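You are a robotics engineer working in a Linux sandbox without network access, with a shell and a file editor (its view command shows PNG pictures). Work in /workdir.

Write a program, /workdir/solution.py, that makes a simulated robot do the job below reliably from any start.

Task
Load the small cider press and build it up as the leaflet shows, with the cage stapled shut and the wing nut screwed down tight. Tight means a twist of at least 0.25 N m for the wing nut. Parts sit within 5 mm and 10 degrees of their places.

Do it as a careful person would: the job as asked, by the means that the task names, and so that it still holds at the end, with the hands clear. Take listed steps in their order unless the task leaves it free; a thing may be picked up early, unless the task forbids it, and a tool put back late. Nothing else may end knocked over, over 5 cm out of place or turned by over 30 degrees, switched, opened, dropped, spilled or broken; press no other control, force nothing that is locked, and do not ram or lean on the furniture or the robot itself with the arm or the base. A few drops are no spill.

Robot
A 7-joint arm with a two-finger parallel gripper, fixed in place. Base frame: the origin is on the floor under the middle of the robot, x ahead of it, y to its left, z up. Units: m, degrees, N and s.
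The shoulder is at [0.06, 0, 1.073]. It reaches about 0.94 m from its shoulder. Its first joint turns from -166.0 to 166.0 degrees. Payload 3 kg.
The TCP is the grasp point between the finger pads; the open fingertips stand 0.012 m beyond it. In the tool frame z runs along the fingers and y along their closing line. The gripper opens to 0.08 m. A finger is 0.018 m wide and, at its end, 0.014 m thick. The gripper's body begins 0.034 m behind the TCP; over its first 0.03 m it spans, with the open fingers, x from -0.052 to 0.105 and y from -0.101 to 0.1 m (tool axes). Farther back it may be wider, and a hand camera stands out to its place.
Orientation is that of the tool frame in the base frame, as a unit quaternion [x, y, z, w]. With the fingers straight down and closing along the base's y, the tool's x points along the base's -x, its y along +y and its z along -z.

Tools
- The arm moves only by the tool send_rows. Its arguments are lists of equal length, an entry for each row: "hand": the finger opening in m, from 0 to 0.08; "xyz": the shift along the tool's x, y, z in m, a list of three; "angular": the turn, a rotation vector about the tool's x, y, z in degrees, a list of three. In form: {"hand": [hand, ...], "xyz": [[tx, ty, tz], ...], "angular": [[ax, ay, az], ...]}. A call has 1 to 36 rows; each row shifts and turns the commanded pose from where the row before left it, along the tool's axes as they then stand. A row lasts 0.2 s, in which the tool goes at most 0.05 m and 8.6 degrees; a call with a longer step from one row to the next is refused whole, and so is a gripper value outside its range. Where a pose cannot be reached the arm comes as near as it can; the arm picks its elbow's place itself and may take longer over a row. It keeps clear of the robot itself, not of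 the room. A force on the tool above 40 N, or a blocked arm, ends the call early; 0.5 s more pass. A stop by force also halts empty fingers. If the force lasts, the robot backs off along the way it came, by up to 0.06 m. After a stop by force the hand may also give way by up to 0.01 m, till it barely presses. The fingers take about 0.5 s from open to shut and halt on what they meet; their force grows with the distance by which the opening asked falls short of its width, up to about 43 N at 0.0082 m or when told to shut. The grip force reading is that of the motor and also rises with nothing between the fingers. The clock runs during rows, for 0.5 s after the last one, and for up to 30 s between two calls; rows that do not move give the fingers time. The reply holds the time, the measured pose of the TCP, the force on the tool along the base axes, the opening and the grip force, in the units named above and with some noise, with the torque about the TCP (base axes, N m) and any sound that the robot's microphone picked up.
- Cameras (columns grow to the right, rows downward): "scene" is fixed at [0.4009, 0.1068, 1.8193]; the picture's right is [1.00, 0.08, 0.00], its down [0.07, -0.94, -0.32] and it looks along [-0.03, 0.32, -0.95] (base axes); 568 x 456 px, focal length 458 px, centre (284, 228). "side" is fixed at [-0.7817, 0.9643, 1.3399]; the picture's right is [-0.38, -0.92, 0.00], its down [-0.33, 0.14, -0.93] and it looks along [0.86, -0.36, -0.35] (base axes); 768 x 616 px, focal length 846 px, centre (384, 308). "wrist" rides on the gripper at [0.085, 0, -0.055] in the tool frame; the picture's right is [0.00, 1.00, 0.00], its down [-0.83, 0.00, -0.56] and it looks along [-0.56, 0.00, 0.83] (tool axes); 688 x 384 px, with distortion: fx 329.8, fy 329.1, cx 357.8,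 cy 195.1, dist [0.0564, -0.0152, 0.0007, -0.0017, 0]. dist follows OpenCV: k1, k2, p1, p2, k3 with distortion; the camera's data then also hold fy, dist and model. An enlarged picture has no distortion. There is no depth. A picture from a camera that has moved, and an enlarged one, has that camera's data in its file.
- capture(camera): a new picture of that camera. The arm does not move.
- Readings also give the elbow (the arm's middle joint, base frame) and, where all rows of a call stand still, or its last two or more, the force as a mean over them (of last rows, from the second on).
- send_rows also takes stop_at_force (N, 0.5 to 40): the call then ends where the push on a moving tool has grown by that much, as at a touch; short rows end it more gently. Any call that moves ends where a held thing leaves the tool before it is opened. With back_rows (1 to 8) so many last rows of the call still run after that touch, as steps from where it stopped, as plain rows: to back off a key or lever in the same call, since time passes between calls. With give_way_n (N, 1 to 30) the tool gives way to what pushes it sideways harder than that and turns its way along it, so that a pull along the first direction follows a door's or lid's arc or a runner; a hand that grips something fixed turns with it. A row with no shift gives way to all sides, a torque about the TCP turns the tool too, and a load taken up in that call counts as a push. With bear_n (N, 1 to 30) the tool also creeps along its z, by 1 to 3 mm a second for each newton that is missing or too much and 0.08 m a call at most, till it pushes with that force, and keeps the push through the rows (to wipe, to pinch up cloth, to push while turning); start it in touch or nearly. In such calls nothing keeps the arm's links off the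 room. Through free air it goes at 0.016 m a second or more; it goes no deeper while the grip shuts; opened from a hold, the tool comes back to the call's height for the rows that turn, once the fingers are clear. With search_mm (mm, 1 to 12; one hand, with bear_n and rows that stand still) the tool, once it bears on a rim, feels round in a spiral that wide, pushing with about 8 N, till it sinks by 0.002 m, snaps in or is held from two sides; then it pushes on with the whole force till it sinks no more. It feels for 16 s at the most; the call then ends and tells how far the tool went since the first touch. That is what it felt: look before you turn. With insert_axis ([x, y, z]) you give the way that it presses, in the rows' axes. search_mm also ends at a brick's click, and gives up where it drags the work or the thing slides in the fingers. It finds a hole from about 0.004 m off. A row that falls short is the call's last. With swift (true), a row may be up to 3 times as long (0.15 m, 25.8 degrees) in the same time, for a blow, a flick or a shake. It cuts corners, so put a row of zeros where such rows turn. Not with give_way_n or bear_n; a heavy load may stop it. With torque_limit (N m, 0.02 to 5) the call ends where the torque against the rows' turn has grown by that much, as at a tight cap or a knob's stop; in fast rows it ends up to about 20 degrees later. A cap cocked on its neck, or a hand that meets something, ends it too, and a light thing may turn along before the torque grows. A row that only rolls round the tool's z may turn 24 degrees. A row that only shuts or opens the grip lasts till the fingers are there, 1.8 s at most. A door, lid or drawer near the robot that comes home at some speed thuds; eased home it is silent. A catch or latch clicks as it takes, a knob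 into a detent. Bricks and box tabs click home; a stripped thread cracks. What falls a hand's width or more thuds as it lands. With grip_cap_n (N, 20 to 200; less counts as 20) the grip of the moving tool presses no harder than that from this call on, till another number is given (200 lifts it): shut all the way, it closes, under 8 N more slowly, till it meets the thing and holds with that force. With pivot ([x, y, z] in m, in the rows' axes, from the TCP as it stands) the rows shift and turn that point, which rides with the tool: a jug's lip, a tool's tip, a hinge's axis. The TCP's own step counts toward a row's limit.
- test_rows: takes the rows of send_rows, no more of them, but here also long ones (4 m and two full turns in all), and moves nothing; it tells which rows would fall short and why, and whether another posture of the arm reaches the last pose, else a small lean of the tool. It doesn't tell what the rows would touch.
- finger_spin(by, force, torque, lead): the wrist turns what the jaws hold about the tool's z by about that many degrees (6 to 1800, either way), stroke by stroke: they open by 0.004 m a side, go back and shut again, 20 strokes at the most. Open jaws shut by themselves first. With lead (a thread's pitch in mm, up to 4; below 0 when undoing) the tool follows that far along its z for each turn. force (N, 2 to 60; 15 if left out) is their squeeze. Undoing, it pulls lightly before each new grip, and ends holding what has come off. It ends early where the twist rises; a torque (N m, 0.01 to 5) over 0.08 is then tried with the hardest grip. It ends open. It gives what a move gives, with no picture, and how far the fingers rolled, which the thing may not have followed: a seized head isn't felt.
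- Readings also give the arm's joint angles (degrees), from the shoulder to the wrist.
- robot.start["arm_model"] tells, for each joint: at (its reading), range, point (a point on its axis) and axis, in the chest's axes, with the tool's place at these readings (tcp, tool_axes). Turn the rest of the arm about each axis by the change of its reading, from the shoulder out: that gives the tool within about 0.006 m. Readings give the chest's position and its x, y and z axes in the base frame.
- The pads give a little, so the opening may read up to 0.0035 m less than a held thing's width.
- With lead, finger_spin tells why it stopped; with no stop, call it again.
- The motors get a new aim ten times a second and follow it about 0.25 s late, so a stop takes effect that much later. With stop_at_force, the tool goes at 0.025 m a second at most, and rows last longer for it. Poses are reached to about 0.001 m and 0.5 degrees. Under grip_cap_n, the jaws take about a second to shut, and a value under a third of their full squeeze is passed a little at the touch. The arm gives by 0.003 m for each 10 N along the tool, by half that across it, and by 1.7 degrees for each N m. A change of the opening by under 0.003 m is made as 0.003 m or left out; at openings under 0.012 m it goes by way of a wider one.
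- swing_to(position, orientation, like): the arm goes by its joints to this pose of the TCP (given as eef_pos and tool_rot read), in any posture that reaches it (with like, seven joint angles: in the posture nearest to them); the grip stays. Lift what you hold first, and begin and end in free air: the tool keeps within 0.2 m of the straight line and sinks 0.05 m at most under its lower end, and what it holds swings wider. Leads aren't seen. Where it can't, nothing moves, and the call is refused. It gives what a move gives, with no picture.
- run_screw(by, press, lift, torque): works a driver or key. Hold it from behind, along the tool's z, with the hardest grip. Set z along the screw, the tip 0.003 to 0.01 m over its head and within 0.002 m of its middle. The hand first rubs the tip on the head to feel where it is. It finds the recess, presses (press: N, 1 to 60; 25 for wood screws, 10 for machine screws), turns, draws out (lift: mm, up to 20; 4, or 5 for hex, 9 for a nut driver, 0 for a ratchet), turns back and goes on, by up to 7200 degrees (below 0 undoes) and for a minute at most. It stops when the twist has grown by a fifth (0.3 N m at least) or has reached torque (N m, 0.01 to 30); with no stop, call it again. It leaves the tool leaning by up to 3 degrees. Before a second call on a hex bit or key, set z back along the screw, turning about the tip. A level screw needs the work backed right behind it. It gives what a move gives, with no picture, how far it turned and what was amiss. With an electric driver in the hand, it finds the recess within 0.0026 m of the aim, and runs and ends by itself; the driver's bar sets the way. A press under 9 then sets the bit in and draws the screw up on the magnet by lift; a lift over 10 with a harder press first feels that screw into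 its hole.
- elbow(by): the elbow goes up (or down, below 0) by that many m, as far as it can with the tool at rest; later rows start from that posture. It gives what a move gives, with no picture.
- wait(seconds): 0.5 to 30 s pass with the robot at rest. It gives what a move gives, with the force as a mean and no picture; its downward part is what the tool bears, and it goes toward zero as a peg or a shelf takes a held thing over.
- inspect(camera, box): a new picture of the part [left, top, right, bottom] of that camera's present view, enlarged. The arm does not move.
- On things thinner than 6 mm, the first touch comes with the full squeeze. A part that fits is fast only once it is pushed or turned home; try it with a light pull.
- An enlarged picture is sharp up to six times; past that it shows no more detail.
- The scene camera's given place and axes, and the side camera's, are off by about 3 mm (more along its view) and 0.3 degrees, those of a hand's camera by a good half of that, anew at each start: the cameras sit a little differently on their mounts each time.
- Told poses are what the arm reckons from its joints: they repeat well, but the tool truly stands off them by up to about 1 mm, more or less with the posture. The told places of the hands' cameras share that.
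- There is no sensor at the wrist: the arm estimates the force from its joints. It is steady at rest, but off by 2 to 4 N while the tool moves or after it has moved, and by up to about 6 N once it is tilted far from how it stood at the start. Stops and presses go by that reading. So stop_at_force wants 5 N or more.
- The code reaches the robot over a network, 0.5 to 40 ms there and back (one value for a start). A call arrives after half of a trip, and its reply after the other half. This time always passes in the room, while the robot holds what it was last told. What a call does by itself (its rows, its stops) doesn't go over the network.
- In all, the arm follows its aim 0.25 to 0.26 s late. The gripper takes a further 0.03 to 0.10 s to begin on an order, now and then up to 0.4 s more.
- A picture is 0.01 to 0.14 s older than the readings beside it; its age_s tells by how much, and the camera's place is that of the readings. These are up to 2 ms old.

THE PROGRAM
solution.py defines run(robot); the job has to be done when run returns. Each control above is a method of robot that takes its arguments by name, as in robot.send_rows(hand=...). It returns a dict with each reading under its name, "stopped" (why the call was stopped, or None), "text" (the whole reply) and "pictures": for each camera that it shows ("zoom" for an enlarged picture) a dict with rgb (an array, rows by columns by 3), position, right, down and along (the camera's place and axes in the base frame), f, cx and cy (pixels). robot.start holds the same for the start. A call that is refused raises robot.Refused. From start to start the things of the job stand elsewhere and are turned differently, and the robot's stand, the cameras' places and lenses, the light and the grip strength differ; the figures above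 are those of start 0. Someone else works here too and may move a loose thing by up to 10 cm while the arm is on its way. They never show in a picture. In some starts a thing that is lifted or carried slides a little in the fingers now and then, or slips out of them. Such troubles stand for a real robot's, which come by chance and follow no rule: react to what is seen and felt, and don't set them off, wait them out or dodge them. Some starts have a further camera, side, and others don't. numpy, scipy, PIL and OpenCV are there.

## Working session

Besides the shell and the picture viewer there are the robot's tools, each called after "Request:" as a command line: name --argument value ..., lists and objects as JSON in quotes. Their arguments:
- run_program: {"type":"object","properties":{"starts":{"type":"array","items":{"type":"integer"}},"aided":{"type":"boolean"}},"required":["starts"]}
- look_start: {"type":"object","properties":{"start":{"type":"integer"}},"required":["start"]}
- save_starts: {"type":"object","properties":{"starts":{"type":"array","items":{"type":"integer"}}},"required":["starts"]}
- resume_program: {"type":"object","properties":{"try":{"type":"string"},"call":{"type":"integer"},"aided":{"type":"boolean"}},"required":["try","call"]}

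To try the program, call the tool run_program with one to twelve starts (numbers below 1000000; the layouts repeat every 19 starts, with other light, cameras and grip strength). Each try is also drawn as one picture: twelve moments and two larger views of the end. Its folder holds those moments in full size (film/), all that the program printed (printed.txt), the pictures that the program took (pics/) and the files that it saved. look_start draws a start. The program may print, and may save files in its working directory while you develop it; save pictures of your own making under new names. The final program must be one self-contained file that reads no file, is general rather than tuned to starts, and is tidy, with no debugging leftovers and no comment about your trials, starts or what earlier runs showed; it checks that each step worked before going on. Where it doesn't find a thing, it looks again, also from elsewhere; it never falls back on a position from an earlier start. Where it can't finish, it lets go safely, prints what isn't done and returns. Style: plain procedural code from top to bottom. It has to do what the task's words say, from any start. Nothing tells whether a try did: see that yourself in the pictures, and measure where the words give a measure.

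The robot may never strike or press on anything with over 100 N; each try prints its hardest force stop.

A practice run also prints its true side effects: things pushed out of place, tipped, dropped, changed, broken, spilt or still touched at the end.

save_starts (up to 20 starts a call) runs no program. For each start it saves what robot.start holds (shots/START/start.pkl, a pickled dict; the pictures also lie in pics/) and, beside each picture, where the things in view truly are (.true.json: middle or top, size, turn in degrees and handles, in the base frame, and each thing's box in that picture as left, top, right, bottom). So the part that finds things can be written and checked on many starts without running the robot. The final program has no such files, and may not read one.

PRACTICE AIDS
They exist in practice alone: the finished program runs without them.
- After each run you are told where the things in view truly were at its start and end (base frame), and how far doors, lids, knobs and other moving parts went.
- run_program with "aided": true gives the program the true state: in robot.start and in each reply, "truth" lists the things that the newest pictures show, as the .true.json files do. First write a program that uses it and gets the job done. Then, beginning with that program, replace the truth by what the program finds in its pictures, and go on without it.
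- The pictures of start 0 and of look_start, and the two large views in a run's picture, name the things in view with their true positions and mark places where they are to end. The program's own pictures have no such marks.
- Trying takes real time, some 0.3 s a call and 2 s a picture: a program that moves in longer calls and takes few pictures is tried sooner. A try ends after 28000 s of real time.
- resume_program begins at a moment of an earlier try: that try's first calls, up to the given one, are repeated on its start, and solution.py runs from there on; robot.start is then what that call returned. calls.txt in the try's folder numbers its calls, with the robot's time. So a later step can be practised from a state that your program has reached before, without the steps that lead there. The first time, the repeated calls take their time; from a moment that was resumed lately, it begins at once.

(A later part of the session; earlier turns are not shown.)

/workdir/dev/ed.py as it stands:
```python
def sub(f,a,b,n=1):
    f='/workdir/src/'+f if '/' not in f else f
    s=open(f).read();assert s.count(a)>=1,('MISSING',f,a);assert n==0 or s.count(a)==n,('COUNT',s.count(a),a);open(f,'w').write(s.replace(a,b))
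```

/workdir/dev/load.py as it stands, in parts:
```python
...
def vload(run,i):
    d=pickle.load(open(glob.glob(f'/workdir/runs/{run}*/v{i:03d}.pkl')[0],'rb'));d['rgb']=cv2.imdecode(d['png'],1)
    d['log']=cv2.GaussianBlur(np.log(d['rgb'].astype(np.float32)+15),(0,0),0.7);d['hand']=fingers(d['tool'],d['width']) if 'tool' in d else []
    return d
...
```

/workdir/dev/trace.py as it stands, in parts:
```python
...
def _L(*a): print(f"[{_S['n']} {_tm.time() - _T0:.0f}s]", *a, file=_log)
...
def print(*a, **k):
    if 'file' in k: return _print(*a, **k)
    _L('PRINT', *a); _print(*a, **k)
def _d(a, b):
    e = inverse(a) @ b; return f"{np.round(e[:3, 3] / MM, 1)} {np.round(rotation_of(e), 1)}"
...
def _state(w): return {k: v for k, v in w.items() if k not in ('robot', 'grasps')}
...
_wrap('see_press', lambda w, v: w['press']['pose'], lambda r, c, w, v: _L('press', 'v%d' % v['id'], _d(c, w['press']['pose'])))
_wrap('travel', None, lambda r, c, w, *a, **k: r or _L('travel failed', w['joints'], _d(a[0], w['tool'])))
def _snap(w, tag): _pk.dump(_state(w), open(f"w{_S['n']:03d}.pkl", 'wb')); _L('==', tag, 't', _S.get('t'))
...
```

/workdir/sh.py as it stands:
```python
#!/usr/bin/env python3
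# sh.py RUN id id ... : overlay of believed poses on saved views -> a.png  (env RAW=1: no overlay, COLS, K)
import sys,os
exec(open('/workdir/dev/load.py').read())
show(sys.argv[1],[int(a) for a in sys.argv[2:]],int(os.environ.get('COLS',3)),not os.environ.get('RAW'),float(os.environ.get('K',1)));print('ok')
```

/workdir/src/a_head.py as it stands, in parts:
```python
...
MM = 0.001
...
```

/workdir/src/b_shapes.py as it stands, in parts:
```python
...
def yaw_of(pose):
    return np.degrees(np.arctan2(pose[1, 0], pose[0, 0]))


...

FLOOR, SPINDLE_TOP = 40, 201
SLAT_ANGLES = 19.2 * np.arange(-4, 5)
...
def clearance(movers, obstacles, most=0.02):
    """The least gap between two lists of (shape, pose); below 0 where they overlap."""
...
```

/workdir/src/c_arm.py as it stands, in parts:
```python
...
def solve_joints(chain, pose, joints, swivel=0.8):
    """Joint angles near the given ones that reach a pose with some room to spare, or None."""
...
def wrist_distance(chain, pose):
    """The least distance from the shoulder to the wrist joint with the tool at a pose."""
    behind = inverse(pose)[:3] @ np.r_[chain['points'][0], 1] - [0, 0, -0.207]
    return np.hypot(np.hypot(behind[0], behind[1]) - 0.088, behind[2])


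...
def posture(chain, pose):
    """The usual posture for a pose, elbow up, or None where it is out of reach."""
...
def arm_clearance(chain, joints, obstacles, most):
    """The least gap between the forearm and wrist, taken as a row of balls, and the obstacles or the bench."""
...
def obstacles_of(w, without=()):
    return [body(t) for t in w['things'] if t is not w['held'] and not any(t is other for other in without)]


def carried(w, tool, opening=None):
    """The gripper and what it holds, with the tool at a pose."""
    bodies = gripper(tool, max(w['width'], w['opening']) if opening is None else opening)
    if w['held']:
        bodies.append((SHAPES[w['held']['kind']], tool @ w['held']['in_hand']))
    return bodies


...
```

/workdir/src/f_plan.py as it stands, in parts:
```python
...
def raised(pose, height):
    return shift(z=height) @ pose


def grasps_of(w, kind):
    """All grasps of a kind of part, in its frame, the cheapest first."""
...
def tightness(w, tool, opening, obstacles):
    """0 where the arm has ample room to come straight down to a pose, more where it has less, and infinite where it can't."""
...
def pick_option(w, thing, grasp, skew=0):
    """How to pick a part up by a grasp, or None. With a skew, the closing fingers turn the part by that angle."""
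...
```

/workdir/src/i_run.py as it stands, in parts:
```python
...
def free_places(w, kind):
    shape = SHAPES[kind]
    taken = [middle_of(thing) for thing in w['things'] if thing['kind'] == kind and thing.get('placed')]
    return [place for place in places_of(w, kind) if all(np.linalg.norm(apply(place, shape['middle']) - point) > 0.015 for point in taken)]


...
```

```bash
cd /workdir && cut -c1-230 runs/011_start1/log.txt
```

```text
[20 46s] survey ['pr', 'le', 'pl', 'bu', 'ho', 'bo', 'bo', 'ca', 'ca', 'bl', 'bl', 'nu', 'bu', 'st', 'st'] mount [ 0.8  0.6 -0.6] [-0.1 -0.  -0. ]
[20 49s] == pick bundle [0.62, 0.015, 0.771] at [19. 30. 56.] lean 17 skew 0 cost 1.6 aside [0. 0. 0.] t 36.7
[23 54s] refit v5 bundle True [-2.6 -0.4 -0. ] [ 0.   0.  -0.3] 0.83
[25 56s] refit v6 bundle True [-0.2  0.2 -0. ] [ 0.  0. -0.] 0.82
[32 63s] hold v7 True [-0.8  0.1  0.9] [1.1 1.2 0.8] 0.86 w 0.0455
[35 72s] hold v8 True [-0.6  0.   2.1] [ 0.7 -0.3  0.2] 0.9 w 0.0455
[35 72s] press v8 [0.6 0.2 0. ] [ 0. -0.  0.]
[40 79s]    send_rows {'stop_at_force': 8} F [0.7, 1.0, -1.0] M [-0.25, 0.25, 0.05] w 0.0455 ["stopped in row 5: the force on the tool changed by as much as was asked; the commanded pose now lies on the row's line, as far along as
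[40 79s] PRINT bundle down [ 0.5  0.2 -3.4] 3.4 stopped in row 5: the force on the tool changed by as much as was asked; the commanded pose now lies on the row's line, as far along as the tool got [ 0.7  1.  -1. ]
[44 82s] press v9 [-0.3 -0.1  0. ] [ 0. -0. -0.]
[44 82s] refit v9 bundle True [2.6 0.1 0. ] [ 0.  -0.   2.5] 0.67
[44 82s] PRINT bundle True [2.6 1.1 0. ] 2.5
[44 84s] == pick bundle [0.226, 0.404, 0.771] at [-19.  30.  56.] lean 17 skew 0 cost 1.7 aside [0. 0. 0.] t 71.5
[48 88s] refit v10 bundle True [ 0.3 -0.4 -0. ] [ 0.  -0.  -0.2] 0.83
[50 90s] refit v11 bundle True [-0.4  0.2 -0. ] [ 0.  -0.  -0.1] 0.82
[54 96s] hold v12 True [-0.5  0.2  0.6] [-0.8  1.2 -0.5] 0.83 w 0.0455
[57 102s] hold v13 True [ 0.5 -0.2 -0.3] [-0.2 -0.2  0.3] 0.91 w 0.0455
[57 102s] press v13 [ 0.5 -0.2  0. ] [-0. -0. -0.]
[62 109s]    send_rows {'stop_at_force': 8} F [-0.4, 0.0, -2.4] M [-0.11, 0.25, 0.19] w 0.0455 ["stopped in row 5: the force on the tool changed by as much as was asked; the commanded pose now lies on the row's line, as far along 
[62 109s] PRINT bundle down [ 1.  -0.3 -3.8] 3.9 stopped in row 5: the force on the tool changed by as much as was asked; the commanded pose now lies on the row's line, as far along as the tool got [-0.4  0.  -2.4]
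[66 112s] press v14 [-0.3  0.2  0. ] [ 0. -0. -0.]
[66 112s] refit v14 bundle True [-1.5  0.4  0. ] [-0.   0.  -0.6] 0.72
[66 112s] PRINT bundle True [-1.5  3.9  0. ] -0.6
[66 115s] == pick cage [0.638, 0.358, 0.786] at [ 0. 61. 86.] lean 52 skew 0 cost 0.8 aside [0. 0. 0.] t 100.7
[70 123s] refit v15 cage True [-1.1 -0.7  0. ] [-0.  -0.  -0.2] 0.86
[72 124s] refit v16 cage True [-0.1  0.2  0. ] [-0.   0.  -0.2] 0.86
[79 132s] hold v17 True [-0.1 -0.  -0. ] [ 1.5  0.1 -1.3] 0.79 w 0.01
[82 139s] hold v18 True [ 0.1 -0.1 -0.1] [ 0.1  0.  -0. ] 0.86 w 0.01
[82 139s] press v18 [0.1 1.2 0. ] [-0. -0. -0.]
[86 145s]    send_rows {'stop_at_force': 8} F [-1.0, -1.8, 1.9] M [0.19, 0.11, -0.01] w 0.01 ["stopped in row 7: the force on the tool changed by as much as was asked; the commanded pose now lies on the row's line, as far along as
[86 145s] PRINT cage down [ 3.7 -0.2 -2. ] 4.2 stopped in row 7: the force on the tool changed by as much as was asked; the commanded pose now lies on the row's line, as far along as the tool got [-1.  -1.8  1.9]
[90 148s] press v19 [-0.4 -0.4  0. ] [-0.  0. -0.]
[90 148s] refit v19 cage True [ 1.8 -0.4  0. ] [-0.  -0.  -0.6] 0.76
[90 148s] PRINT cage True [1.8 0.1 0. ] -0.6
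[90 152s] == pick cage [0.421, 0.577, 0.786] at [38. 48. 86.] lean 45 skew 0 cost 2.1 aside [0. 0. 0.] t 136.9
[94 158s] refit v20 cage True [-0.8  0.6  0. ] [-0.  -0.  -0.1] 0.83
[96 159s] refit v21 cage True [ 0.5 -0.2  0. ] [-0.   0.   0.1] 0.83
[103 166s] hold v22 True [ 0.3  0.1 -0. ] [-0.4 -1.  -2.9] 0.74 w 0.01
[103 167s] travel failed [ 38.6  68.7  26.6  45.5  -3.6 109.2  31.3] [-92.2  70.4 -51.3] [-49.6   0.7  46.2]
[103 167s] PRINT Not done: no way
[103 167s] end 154.8
```

View /workdir/runs/011_start1/film.png

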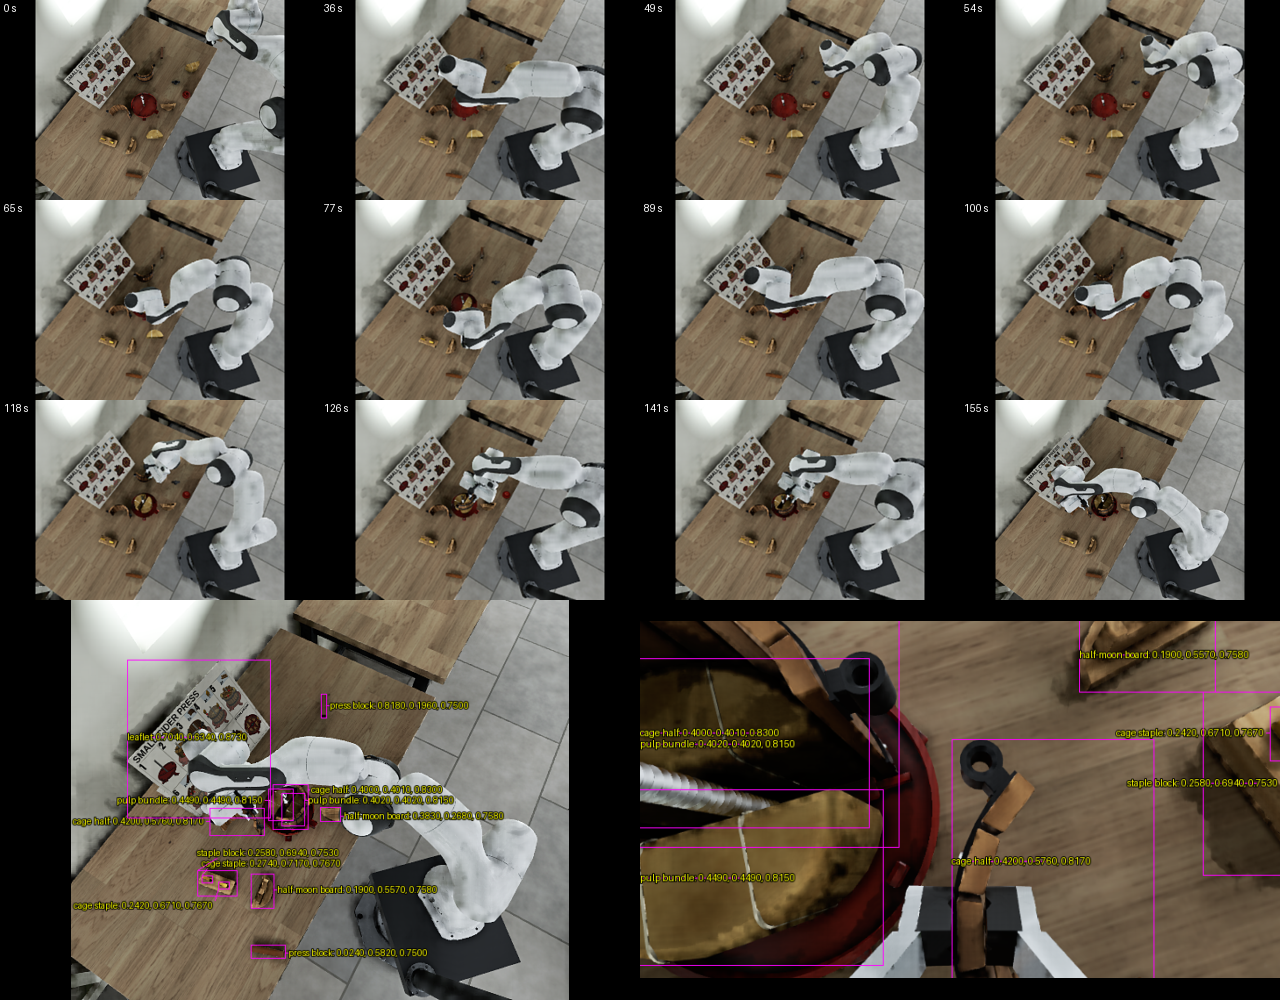

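```bash
cd /workdir && python3 - <<'E'
exec(open('dev/ed.py').read())
sub('b_shapes.py',"FLOOR, SPINDLE_TOP = 40, 201","FLOOR, SPINDLE_TOP = 44, 201")
sub('/workdir/dev/trace.py',"r or _L('travel failed', w['joints'], _d(a[0], w['tool']))","r or _pk.dump((_state(w), a), open(f\"fail{_S['n']:03d}.pkl\", 'wb')) or _L('travel failed', w['joints'], _d(a[0], w['tool']))")
E
cat > dev/t8.py <<'E'
exec(open('/workdir/dev/load.py').read())
w=pickle.load(open('runs/011_start1/w090.pkl','rb'));w['grasps']={}
t=[t for t in w['things'] if t['kind']=='cage' and not t.get('placed')]
ch=w['chain']
for g in grasps_of(w,'cage'):
    T=free_places(w,'cage')[0]@g['pose']
    c=tightness(w,T,.013,obstacles_of(w,t))
    if np.isfinite(c):print((g['pose'][:3,3]/MM).round(),round(yaw_of(g['pose'])),g['lean'],round(g['cost'],1),round(c,1),[round(wrist_distance(ch,raised(T,h)),3) for h in (0,.1,.17)],posture(ch,T).round(), (pick_option(w,t[0],g) or {}).get('cost'))
E
python3 dev/t8.py
```

```text
[ 0. 61. 86.] 0 45 0.6 0.8 [np.float64(0.563), np.float64(0.564), np.float64(0.575)] [ 61.  36.  -2. 101. -47.  66. -47.] None
[ 0. 61. 86.] 180 45 0.6 0.8 [np.float64(0.543), np.float64(0.543), np.float64(0.553)] [ 37.  33.   2. 106.  52.  61.  49.] None
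[ 0. 61. 86.] 0 52 0.7 0.3 [np.float64(0.571), np.float64(0.569), np.float64(0.577)] [ 63.  38.  -2.  99. -51.  72. -44.] None
[ 0. 61. 86.] -180 52 0.7 0.5 [np.float64(0.548), np.float64(0.545), np.float64(0.553)] [ 35.  35.   2. 104.  57.  66.  45.] None
[ 0. 61. 86.] 0 -45 0.8 0.8 [np.float64(0.543), np.float64(0.543), np.float64(0.553)] [  37.   33.    2.  106.   52.   61. -131.] None
[20. 58. 86.] -19 45 1.0 0.8 [np.float64(0.603), np.float64(0.606), np.float64(0.618)] [ 59.  41.  -1.  91. -37.  79. -40.] None
[20. 58. 86.] 161 45 1.0 0.8 [np.float64(0.496), np.float64(0.493), np.float64(0.503)] [ 37.  28.   2. 115.  66.  48.  52.] None
[-20.  58.  86.] 19 45 1.0 0.8 [np.float64(0.517), np.float64(0.516), np.float64(0.526)] [ 62.  30.  -2. 111. -59.  54. -51.] None
[-20.  58.  86.] -161 45 1.0 0.8 [np.float64(0.586), np.float64(0.588), np.float64(0.599)] [39. 38.  1. 96. 41. 73. 44.] None
[20. 58. 86.] -19 52 1.1 0.3 [np.float64(0.616), np.float64(0.616), np.float64(0.625)] [ 60.  44.  -1.  87. -40.  85. -39.] None
[20. 58. 86.] 161 52 1.1 0.4 [np.float64(0.496), np.float64(0.49), np.float64(0.497)] [ 34.  30.   3. 114.  72.  53.  46.] None
[-20.  58.  86.] 19 52 1.1 0.3 [np.float64(0.52), np.float64(0.515), np.float64(0.523)] [ 64.  32.  -2. 110. -64.  59. -46.] None
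[-20.  58.  86.] -161 52 1.1 0.5 [np.float64(0.596), np.float64(0.596), np.float64(0.605)] [37. 41.  2. 92. 45. 79. 42.] None
[20. 58. 86.] -19 -45 1.1 0.8 [np.float64(0.496), np.float64(0.493), np.float64(0.503)] [  37.   28.    2.  115.   66.   48. -128.] None
[-20.  58.  86.] 19 -45 1.1 0.8 [np.float64(0.586), np.float64(0.588), np.float64(0.599)] [  39.   38.    1.   96.   41.   73. -136.] None
[38. 48. 86.] -38 45 1.3 0.8 [np.float64(0.633), np.float64(0.638), np.float64(0.65)] [ 55.  45.  -1.  83. -28.  89. -32.] 1.282857142857143
[-38.  48.  86.] -142 45 1.3 0.8 [np.float64(0.621), np.float64(0.625), np.float64(0.637)] [42. 43.  1. 86. 32. 84. 36.] None
[38. 48. 86.] -38 52 1.4 0.3 [np.float64(0.651), np.float64(0.653), np.float64(0.663)] [ 57.  50.  -1.  76. -30.  97. -32.] None
[-38.  48.  86.] -142 52 1.4 0.4 [np.float64(0.636), np.float64(0.638), np.float64(0.648)] [40. 47.  1. 81. 35. 92. 36.] None
[38. 48. 86.] -38 -45 1.4 0.8 [np.float64(0.45), np.float64(0.444), np.float64(0.452)] [  38.   24.    3.  122.   83.   35. -128.] None
[-38.  48.  86.] 38 -45 1.4 0.8 [np.float64(0.621), np.float64(0.625), np.float64(0.637)] [  42.   43.    1.   86.   32.   84. -144.] None
[52. 33. 86.] -58 45 1.6 0.8 [np.float64(0.65), np.float64(0.657), np.float64(0.67)] [ 51.  48.  -1.  77. -18.  97. -22.] None
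[52. 33. 86.] 122 45 1.6 0.8 [np.float64(0.412), np.float64(0.401), np.float64(0.407)] [ 41.  21.   3. 126. 106.  23.  47.] None
[-52.  33.  86.] 58 45 1.6 1.0 [np.float64(0.428), np.float64(0.42), np.float64(0.427)] [ 60.  22.  -4. 125. -94.  28. -50.] None
[-52.  33.  86.] -122 45 1.6 0.8 [np.float64(0.644), np.float64(0.65), np.float64(0.663)] [46. 47.  1. 79. 23. 94. 27.] None
[52. 33. 86.] -58 52 1.7 0.0 [np.float64(0.672), np.float64(0.676), np.float64(0.687)] [ 52.  54.  -1.  68. -20. 106. -23.] None
[-52.  33.  86.] -122 52 1.7 0.0 [np.float64(0.664), np.float64(0.667), np.float64(0.678)] [ 44.  52.   1.  71.  25. 102.  28.] None
[52. 33. 86.] -58 -45 1.8 0.8 [np.float64(0.412), np.float64(0.401), np.float64(0.407)] [  40.   21.    4.  126.  106.   23. -133.] None
[52. 33. 86.] 122 -45 1.8 1.3 [np.float64(0.65), np.float64(0.657), np.float64(0.67)] [  51.   48.   -1.   77.  -18.   97. -202.] None
[-52.  33.  86.] 58 -45 1.8 0.8 [np.float64(0.644), np.float64(0.65), np.float64(0.663)] [  46.   47.    1.   79.   23.   94. -153.] None
```

```bash
cd /workdir && cat >> dev/t8.py <<'E'
v=vload('011',22);w['things']=v['things'];w['held']=v['things'][v['held'][0]];w['aim']=w['tool']=v['tool'];w['width']=.01;w['opening']=0
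w['joints']=np.array([38.6,68.7,26.6,45.5,-3.6,109.2,31.3])
print()
for h in np.arange(0,.2,.015):
    T=raised(w['aim'],h);j=solve_joints(ch,T,w['joints'])
    print(round(h,3),round(wrist_distance(ch,T),4),round(clearance(carried(w,T),obstacles_of(w)),4),None if j is None else round(arm_clearance(ch,j,obstacles_of(w),.05),4))
E
python3 dev/t8.py | tail -14
```

```text
0.0 0.7102 0.0158 0.038
0.015 0.7101 0.0158 0.038
0.03 0.7102 0.0158 0.038
0.045 0.7107 0.02 0.038
0.06 0.7115 0.02 0.038
0.075 0.7127 0.02 0.038
0.09 0.7141 0.02 0.038
0.105 0.7158 0.02 0.038
0.12 0.7178 0.02 None
0.135 0.7202 0.02 None
0.15 0.7228 0.02 None
0.165 0.7257 0.02 None
0.18 0.7289 0.02 None
0.195 0.7324 0.02 None
```

```bash
cd /workdir && wc -l src/*.py dev/*.py && cat mk.sh && cat src/a_head.py src/b_shapes.py
```

```text
press (frame: rib along x, spout at -y; start0 = (353.2,566.1) yaw -45.1): R86 Ri82.3 rim top 52, floor ~40, bottom 36; spindle r6 top ~201 (tip r4, chamfer 4); rib w6.4 r8..52.5, thin rib w2.3 to 72; lugs at 45deg r67.5-76.6 +-6 (sloped tops); spout +-9 to y=-106
stack (above table): bundle top 102, cage top 132, eyes 112-125, staple head 125-149, board plate 114, notch floor 134, block top 154, plate top 175, nut 175-205
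bundle design R54 c8. staple: head 10x28x24, legs r2.4 at y+-10, 21 long pointed; grip width reads 0.028
leaflet: bottom edge 418 long, top 135 back, 270 high; yaw differs from press by some degrees
hand tool mm: body x+-18 z-34..-102 (hull maybe +-31 at -93); box x-52..-30 y+-16 z-81..-45; camera cube centre(92,0,-66) lowest(95,-49); link7 r44 z<-110, knob towards (+x,-y)
plan: cage approaches sideways low (bottom 14 above floor), overshoot 2mm inward to push bundle in. Board play +-1.5, block +-2. carry low, straight over the table.
src/a_head,b_shapes written; dev/load.py execs src/* and gives truth(s), start(s), from_truth
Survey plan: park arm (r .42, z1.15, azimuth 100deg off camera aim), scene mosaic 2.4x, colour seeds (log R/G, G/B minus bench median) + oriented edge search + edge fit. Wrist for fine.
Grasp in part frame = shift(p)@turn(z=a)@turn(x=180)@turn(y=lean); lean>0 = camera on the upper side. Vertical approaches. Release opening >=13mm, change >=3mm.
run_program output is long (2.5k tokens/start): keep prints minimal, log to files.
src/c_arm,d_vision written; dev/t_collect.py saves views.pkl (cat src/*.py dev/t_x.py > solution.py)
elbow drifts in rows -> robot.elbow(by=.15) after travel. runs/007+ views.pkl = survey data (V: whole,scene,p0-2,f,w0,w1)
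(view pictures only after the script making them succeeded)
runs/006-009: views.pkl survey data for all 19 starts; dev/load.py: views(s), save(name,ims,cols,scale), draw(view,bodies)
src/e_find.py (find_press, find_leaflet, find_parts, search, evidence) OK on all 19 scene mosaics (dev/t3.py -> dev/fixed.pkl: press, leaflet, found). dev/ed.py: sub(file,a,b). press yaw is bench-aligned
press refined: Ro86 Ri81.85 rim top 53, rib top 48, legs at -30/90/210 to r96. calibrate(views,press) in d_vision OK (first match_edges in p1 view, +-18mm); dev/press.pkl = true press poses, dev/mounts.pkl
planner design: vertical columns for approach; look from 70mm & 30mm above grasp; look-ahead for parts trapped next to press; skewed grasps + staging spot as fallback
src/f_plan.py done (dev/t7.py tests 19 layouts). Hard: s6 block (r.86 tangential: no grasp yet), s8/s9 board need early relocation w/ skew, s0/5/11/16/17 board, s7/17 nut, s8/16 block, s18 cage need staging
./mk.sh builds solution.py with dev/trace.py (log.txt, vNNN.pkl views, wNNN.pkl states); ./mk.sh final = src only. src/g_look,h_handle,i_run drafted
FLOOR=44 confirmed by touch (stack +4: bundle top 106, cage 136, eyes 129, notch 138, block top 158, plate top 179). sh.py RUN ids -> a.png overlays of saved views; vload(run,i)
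   15 src/a_head.py
  236 src/b_shapes.py
  249 src/c_arm.py
  207 src/d_vision.py
  169 src/e_find.py
  153 src/f_plan.py
  110 src/g_look.py
   96 src/h_handle.py
   38 src/i_run.py
   14 dev/colour.py
    3 dev/ed.py
   46 dev/load.py
   38 dev/m2.py
  128 dev/shapefit.py
    8 dev/t1.py
   26 dev/t2.py
   18 dev/t3.py
   10 dev/t4.py
   26 dev/t5.py
   54 dev/t6.py
   19 dev/t7.py
   14 dev/t8.py
   25 dev/t_collect.py
   54 dev/trace.py
 1756 total
#!/bin/sh
# mk.sh [extra dev files]: solution.py = src + trace + extras ; mk.sh final: src only
cd /workdir
if [ "$1" = final ]; then cat src/*.py > solution.py; else cat src/*.py dev/trace.py "$@" > solution.py; fi
python3 -m py_compile solution.py && wc -l solution.py
"""Load a small cider press and build it up as its leaflet shows.

Every thing is modelled as a few convex solids. Their edges are fitted to the
pictures to find the parts, on the bench, in the hand and in the press, and the
same solids give the clearances from which grasps and ways are chosen.
Shapes are written in mm; everything else is in m, N and degrees.
"""
import cv2
import numpy as np
from scipy.spatial import ConvexHull
from scipy.spatial.transform import Rotation

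MM = 0.001
BENCH = 0.74


# ---------------------------------------------------------------- poses

def shift(x=0.0, y=0.0, z=0.0):
    pose = np.eye(4)
    pose[:3, 3] = x, y, z
    return pose


def turn(x=0.0, y=0.0, z=0.0):
    """The pose of a rotation vector in degrees."""
    pose = np.eye(4)
    pose[:3, :3] = cv2.Rodrigues(np.radians([x, y, z]))[0]
    return pose


def inverse(pose):
    out = np.eye(4)
    out[:3, :3] = pose[:3, :3].T
    out[:3, 3] = -pose[:3, :3].T @ pose[:3, 3]
    return out


def apply(pose, points):
    return np.asarray(points) @ pose[:3, :3].T + pose[:3, 3]


def rotation_of(pose):
    return Rotation.from_matrix(pose[:3, :3]).as_rotvec(degrees=True)


def yaw_of(pose):
    return np.degrees(np.arctan2(pose[1, 0], pose[0, 0]))


def tilt_of(pose):
    return np.degrees(np.arccos(np.clip(pose[2, 2], -1, 1)))


def wrap(angle):
    return (angle + 180) % 360 - 180


def apart(a, b):
    """Distance and angle between two poses."""
    return np.linalg.norm(a[:3, 3] - b[:3, 3]), np.linalg.norm(rotation_of(inverse(a) @ b))


def between(a, b, share):
    out = a @ turn(*(share * rotation_of(inverse(a) @ b)))
    out[:3, 3] = a[:3, 3] + share * (b[:3, 3] - a[:3, 3])
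    return out


def unit(vectors):
    return vectors / (np.linalg.norm(vectors, axis=-1, keepdims=True) + 1e-12)


# ---------------------------------------------------------------- shapes

def circle(radius, x=0, y=0, corners=32):
    angles = np.arange(corners) * 2 * np.pi / corners
    return np.c_[x + radius * np.cos(angles), y + radius * np.sin(angles)]


def rectangle(x0, x1, y0, y1):
    return np.array([[x0, y0], [x1, y0], [x1, y1], [x0, y1]], float)


def half_moon(radius, flat):
    first = np.arcsin(flat / radius)
    angles = np.linspace(first, np.pi - first, 17)
    return radius * np.c_[np.cos(angles), np.sin(angles)]


def spun(outline, angle):
    return outline @ turn(z=angle)[:2, :2].T


def level(outline, z):
    return np.c_[outline, np.full(len(outline), z)]


def prism(outline, z0, z1):
    return np.vstack([level(outline, z0), level(outline, z1)])


def box(x0, x1, y0, y1, z0, z1):
    return prism(rectangle(x0, x1, y0, y1), z0, z1)


def loop(outline, z):
    """A closed line drawn on a level face."""
    return level(np.vstack([outline, outline[:1]]), z)


def make_shape(solids, lines=(), hoops=(), plain=(), step=1.5, crease=35):
    """Face planes and edge samples of the convex hulls of some point sets.

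    An edge between faces that meet at less than the crease angle shows only
    as an outline. Lines are edges drawn on faces that look up, and hoops are
    edges drawn on faces that look away from the z axis. Plain solids show no edges.
    """
    edges, planes = [], []
    solids, shown = [*solids, *plain], len(solids)
    for number, points in enumerate(solids):
        hull = ConvexHull(points * MM)
        normals = hull.equations[:, :3]
        planes.append(np.unique(hull.equations.round(6), axis=0))
        for i, (corners, neighbours) in enumerate(zip(hull.simplices, hull.neighbors)):
            for k, j in enumerate(neighbours):
                bend = normals[i] @ normals[j]
                if i < j and bend < 0.99995 and number < shown:
                    a, b = hull.points[np.delete(corners, k)]
                    edges.append((a, b, normals[i], normals[j], bend < np.cos(np.radians(crease))))
    up = np.array([0.0, 0.0, 1.0])
    for line in lines:
        edges += [(a * MM, b * MM, up, -up, True) for a, b in zip(line[:-1], line[1:])]
    for line in hoops:
        edges += [(a * MM, b * MM, *[unit((a + b) * [1, 1, 0])] * 2, True) for a, b in zip(line[:-1], line[1:])]
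    a, b, left, right, sharp = map(np.array, zip(*edges))
    counts = np.maximum(1, np.round(np.linalg.norm(b - a, axis=1) / (step * MM))).astype(int)
    edge = np.repeat(np.arange(len(edges)), counts)
    share = np.concatenate([(np.arange(n) + 0.5) / n for n in counts])
    points = a[edge] + share[:, None] * (b - a)[edge]
    corners = np.vstack(solids) * MM
    cells = np.unique((points / (3 * MM)).round(), axis=0, return_index=True)[1]
    low, high = corners.min(0), corners.max(0)
    return dict(points=points, along=unit(b - a)[edge], left=left[edge], right=right[edge], sharp=sharp[edge],
                solids=[s * MM for s in solids], corners=corners, probes=np.vstack([corners, points[cells]]),
                planes=np.vstack(planes), first=np.cumsum([0] + [len(p) for p in planes[:-1]]),
                low=low, high=high, middle=(low + high) / 2, radius=np.linalg.norm(high - low) / 2)


def rounded(x0, x1, y0, y1, z0, z1, r):
    """A box with its edges rounded off."""
    sets = [(r, r, 0), (r, 0, r), (0, r, r), (r, 0.3 * r, 0.3 * r), (0.3 * r, r, 0.3 * r), (0.3 * r, 0.3 * r, r)]
    return np.vstack([box(x0 + a, x1 - a, y0 + b, y1 - b, z0 + c, z1 - c) for a, b, c in sets])


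def bundle_layer(inset, z):
    tips = np.array([[50.5 - inset, 8.9 + inset], [47 - inset, 8 + inset]])
    return level(np.vstack([half_moon(54 - inset, 12.5 + inset / 2), tips, tips * [-1, 1]]), z)


FLOOR, SPINDLE_TOP = 44, 201
SLAT_ANGLES = 19.2 * np.arange(-4, 5)
EYE_X, EYE_Y, EYE_TOP = 76, 10, 85
LEG_LENGTH = 21

SHAPES = {
    'press': make_shape(
        [np.vstack([prism(circle(6.1, corners=24), 48, SPINDLE_TOP - 4), level(circle(4.1, corners=24), SPINDLE_TOP)])],
        [loop(circle(radius, corners=48), 53) for radius in (86, 81.85)]
        + [loop(spun(rectangle(*r), a), 48) for r in ((8, 52.1, -6.5, 6.5), (52.1, 72.1, -2.5, 2.5)) for a in (0, 180)],
        plain=[prism(circle(85.9, corners=48), 36, 48), box(-12, 12, -106, -80, 36, 53)]
        + [prism(spun(rectangle(81, 84.3, -17, 17), a), 48, 52.9) for a in np.arange(0, 360, 22.5)]
        + [np.vstack([level(spun(rectangle(66, 96, -10, 10), a), 0), level(spun(rectangle(66, 78, -10, 10), a), 36)]) for a in (-30, 90, 210)]),
    'leaflet': make_shape([np.array([[x, y, z] for x in (-209, 209) for y, z in ((0, 0), (0, 4), (135, 270), (190, 0))], float)],
                          step=4),
    'bundle': make_shape(
        [np.vstack([bundle_layer(*layer) for layer in ((5, 0), (1.5, 1.5), (0, 5), (0, 57), (1.5, 60.5), (5, 62))])],
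        [level(np.array([[x, 12], [x, 47]]), 62) for x in (-18, 18)], crease=60),
    'cage': make_shape(
        [prism(spun(np.array([[-8.9, 57], [8.9, 57], [9.7, 64.3], [-9.7, 64.3]]), a), 0, 92) for a in SLAT_ANGLES]
        + [prism(circle(7.2, x, EYE_Y, 20), 72.3, EYE_TOP) for x in (-EYE_X, EYE_X)],
        [loop(circle(3.6, x, EYE_Y, 16), EYE_TOP) for x in (-EYE_X, EYE_X)],
        [level(half_moon(65.5, 5), z) for z in (11.5, 24.5, 72.5)]),
    'staple': make_shape(
        [rounded(-5, 5, -14, 14, 0, 24, 2.5)]
        + [np.vstack([prism(circle(2.4, 0, y, 12), 4 - LEG_LENGTH, 0), level(circle(0.7, 0, y, 12), -LEG_LENGTH)])
           for y in (-EYE_Y, EYE_Y)], step=0.8, crease=60),
    'holder': make_shape([box(-22, 22, -55, 55, 0, 26)]),
    'board': make_shape(
        [prism(half_moon(55, 7), 0, 12), box(-39, 39, 18, 32, 12, 32)]
        + [box(x0, x1, 18, 32, 32, 36.5) for x0, x1 in ((-39, -30.3), (-8, 8), (30.3, 39))]),
    'block': make_shape([box(-9, 9, -48, 48, 0, 20)]),
    'plate': make_shape([prism(circle(28), 0, 8), prism(circle(14), 8, 21)], [loop(circle(6.7), 21)], step=1),
    'nut': make_shape([prism(circle(13), 0, 20), rounded(11, 29, -4, 4, 7.5, 30, 3), rounded(-29, -11, -4, 4, 7.5, 30, 3)],
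                      [loop(circle(6.3), 20)], step=1, crease=60),
}

# The gripper in the tool frame: body, the box and the camera on it, and the last link. A finger is given at no opening.
HAND = make_shape([
    np.vstack([box(-15.5, 15.5, -92, 92, -35, -34), box(-18, 18, -101, 101, -102, -42), prism(circle(32, corners=12), -110, -92)]),
    box(-52, -29, -16, 16, -81, -44),
    np.array([[x, y, z] for x, z in ((95, -48), (109, -67), (89, -84), (74, -65)) for y in (-14, 14)], float),
    np.array([[x, y, z] for x, z in ((30, -92), (32, -101), (82, -79), (78, -69)) for y in (-6, 6)], float),
    prism(circle(45, corners=12), -220, -110), prism(spun(rectangle(0, 94, -30, 30), -45), -148, -110)], step=3)
FINGER = make_shape([
    np.vstack([box(-9, 9, 0, 14.5, -5.5, 9.7), box(-6.7, 6.7, 0, 14.5, 0, 12)]),
    np.vstack([box(-9, 9, 7, 14.5, -6, -5.5), box(-10.3, 10.3, 10, 25.5, -34, -22)])])


def fingers(tool, opening):
    return [(FINGER, tool @ turn(z=angle) @ shift(y=opening / 2)) for angle in (0, 180)]


def gripper(tool, opening):
    return [(HAND, tool)] + fingers(tool, opening)


def body(thing):
    return SHAPES[thing['kind']], thing['pose']


def middle_of(thing):
    return apply(thing['pose'], SHAPES[thing['kind']]['middle'])


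def gap_to_points(shape, points, most):
    """Distance of the nearest point from a shape, in the shape's frame; never more than most."""
    near = points[((points > shape['low'] - most) & (points < shape['high'] + most)).all(1)]
    if not len(near):
        return most
    heights = near @ shape['planes'][:, :3].T + shape['planes'][:, 3]
    return min(most, np.maximum.reduceat(heights, shape['first'], axis=1).min())


def clearance(movers, obstacles, most=0.02):
    """The least gap between two lists of (shape, pose); below 0 where they overlap."""
    for shape, pose in movers:
        centre = apply(pose, shape['middle'])
        for other, other_pose in obstacles:
            reach = max(most, 0.001)
            if np.linalg.norm(centre - apply(other_pose, other['middle'])) < shape['radius'] + other['radius'] + reach:
                relative = inverse(other_pose) @ pose
                most = min(most, gap_to_points(other, apply(relative, shape['probes']), reach),
                           gap_to_points(shape, apply(inverse(relative), other['probes']), reach))
    return most


def lowest(bodies):
    """Height of the lowest corner above the bench."""
    return min(apply(pose, shape['corners'])[:, 2].min() for shape, pose in bodies) - BENCH
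```

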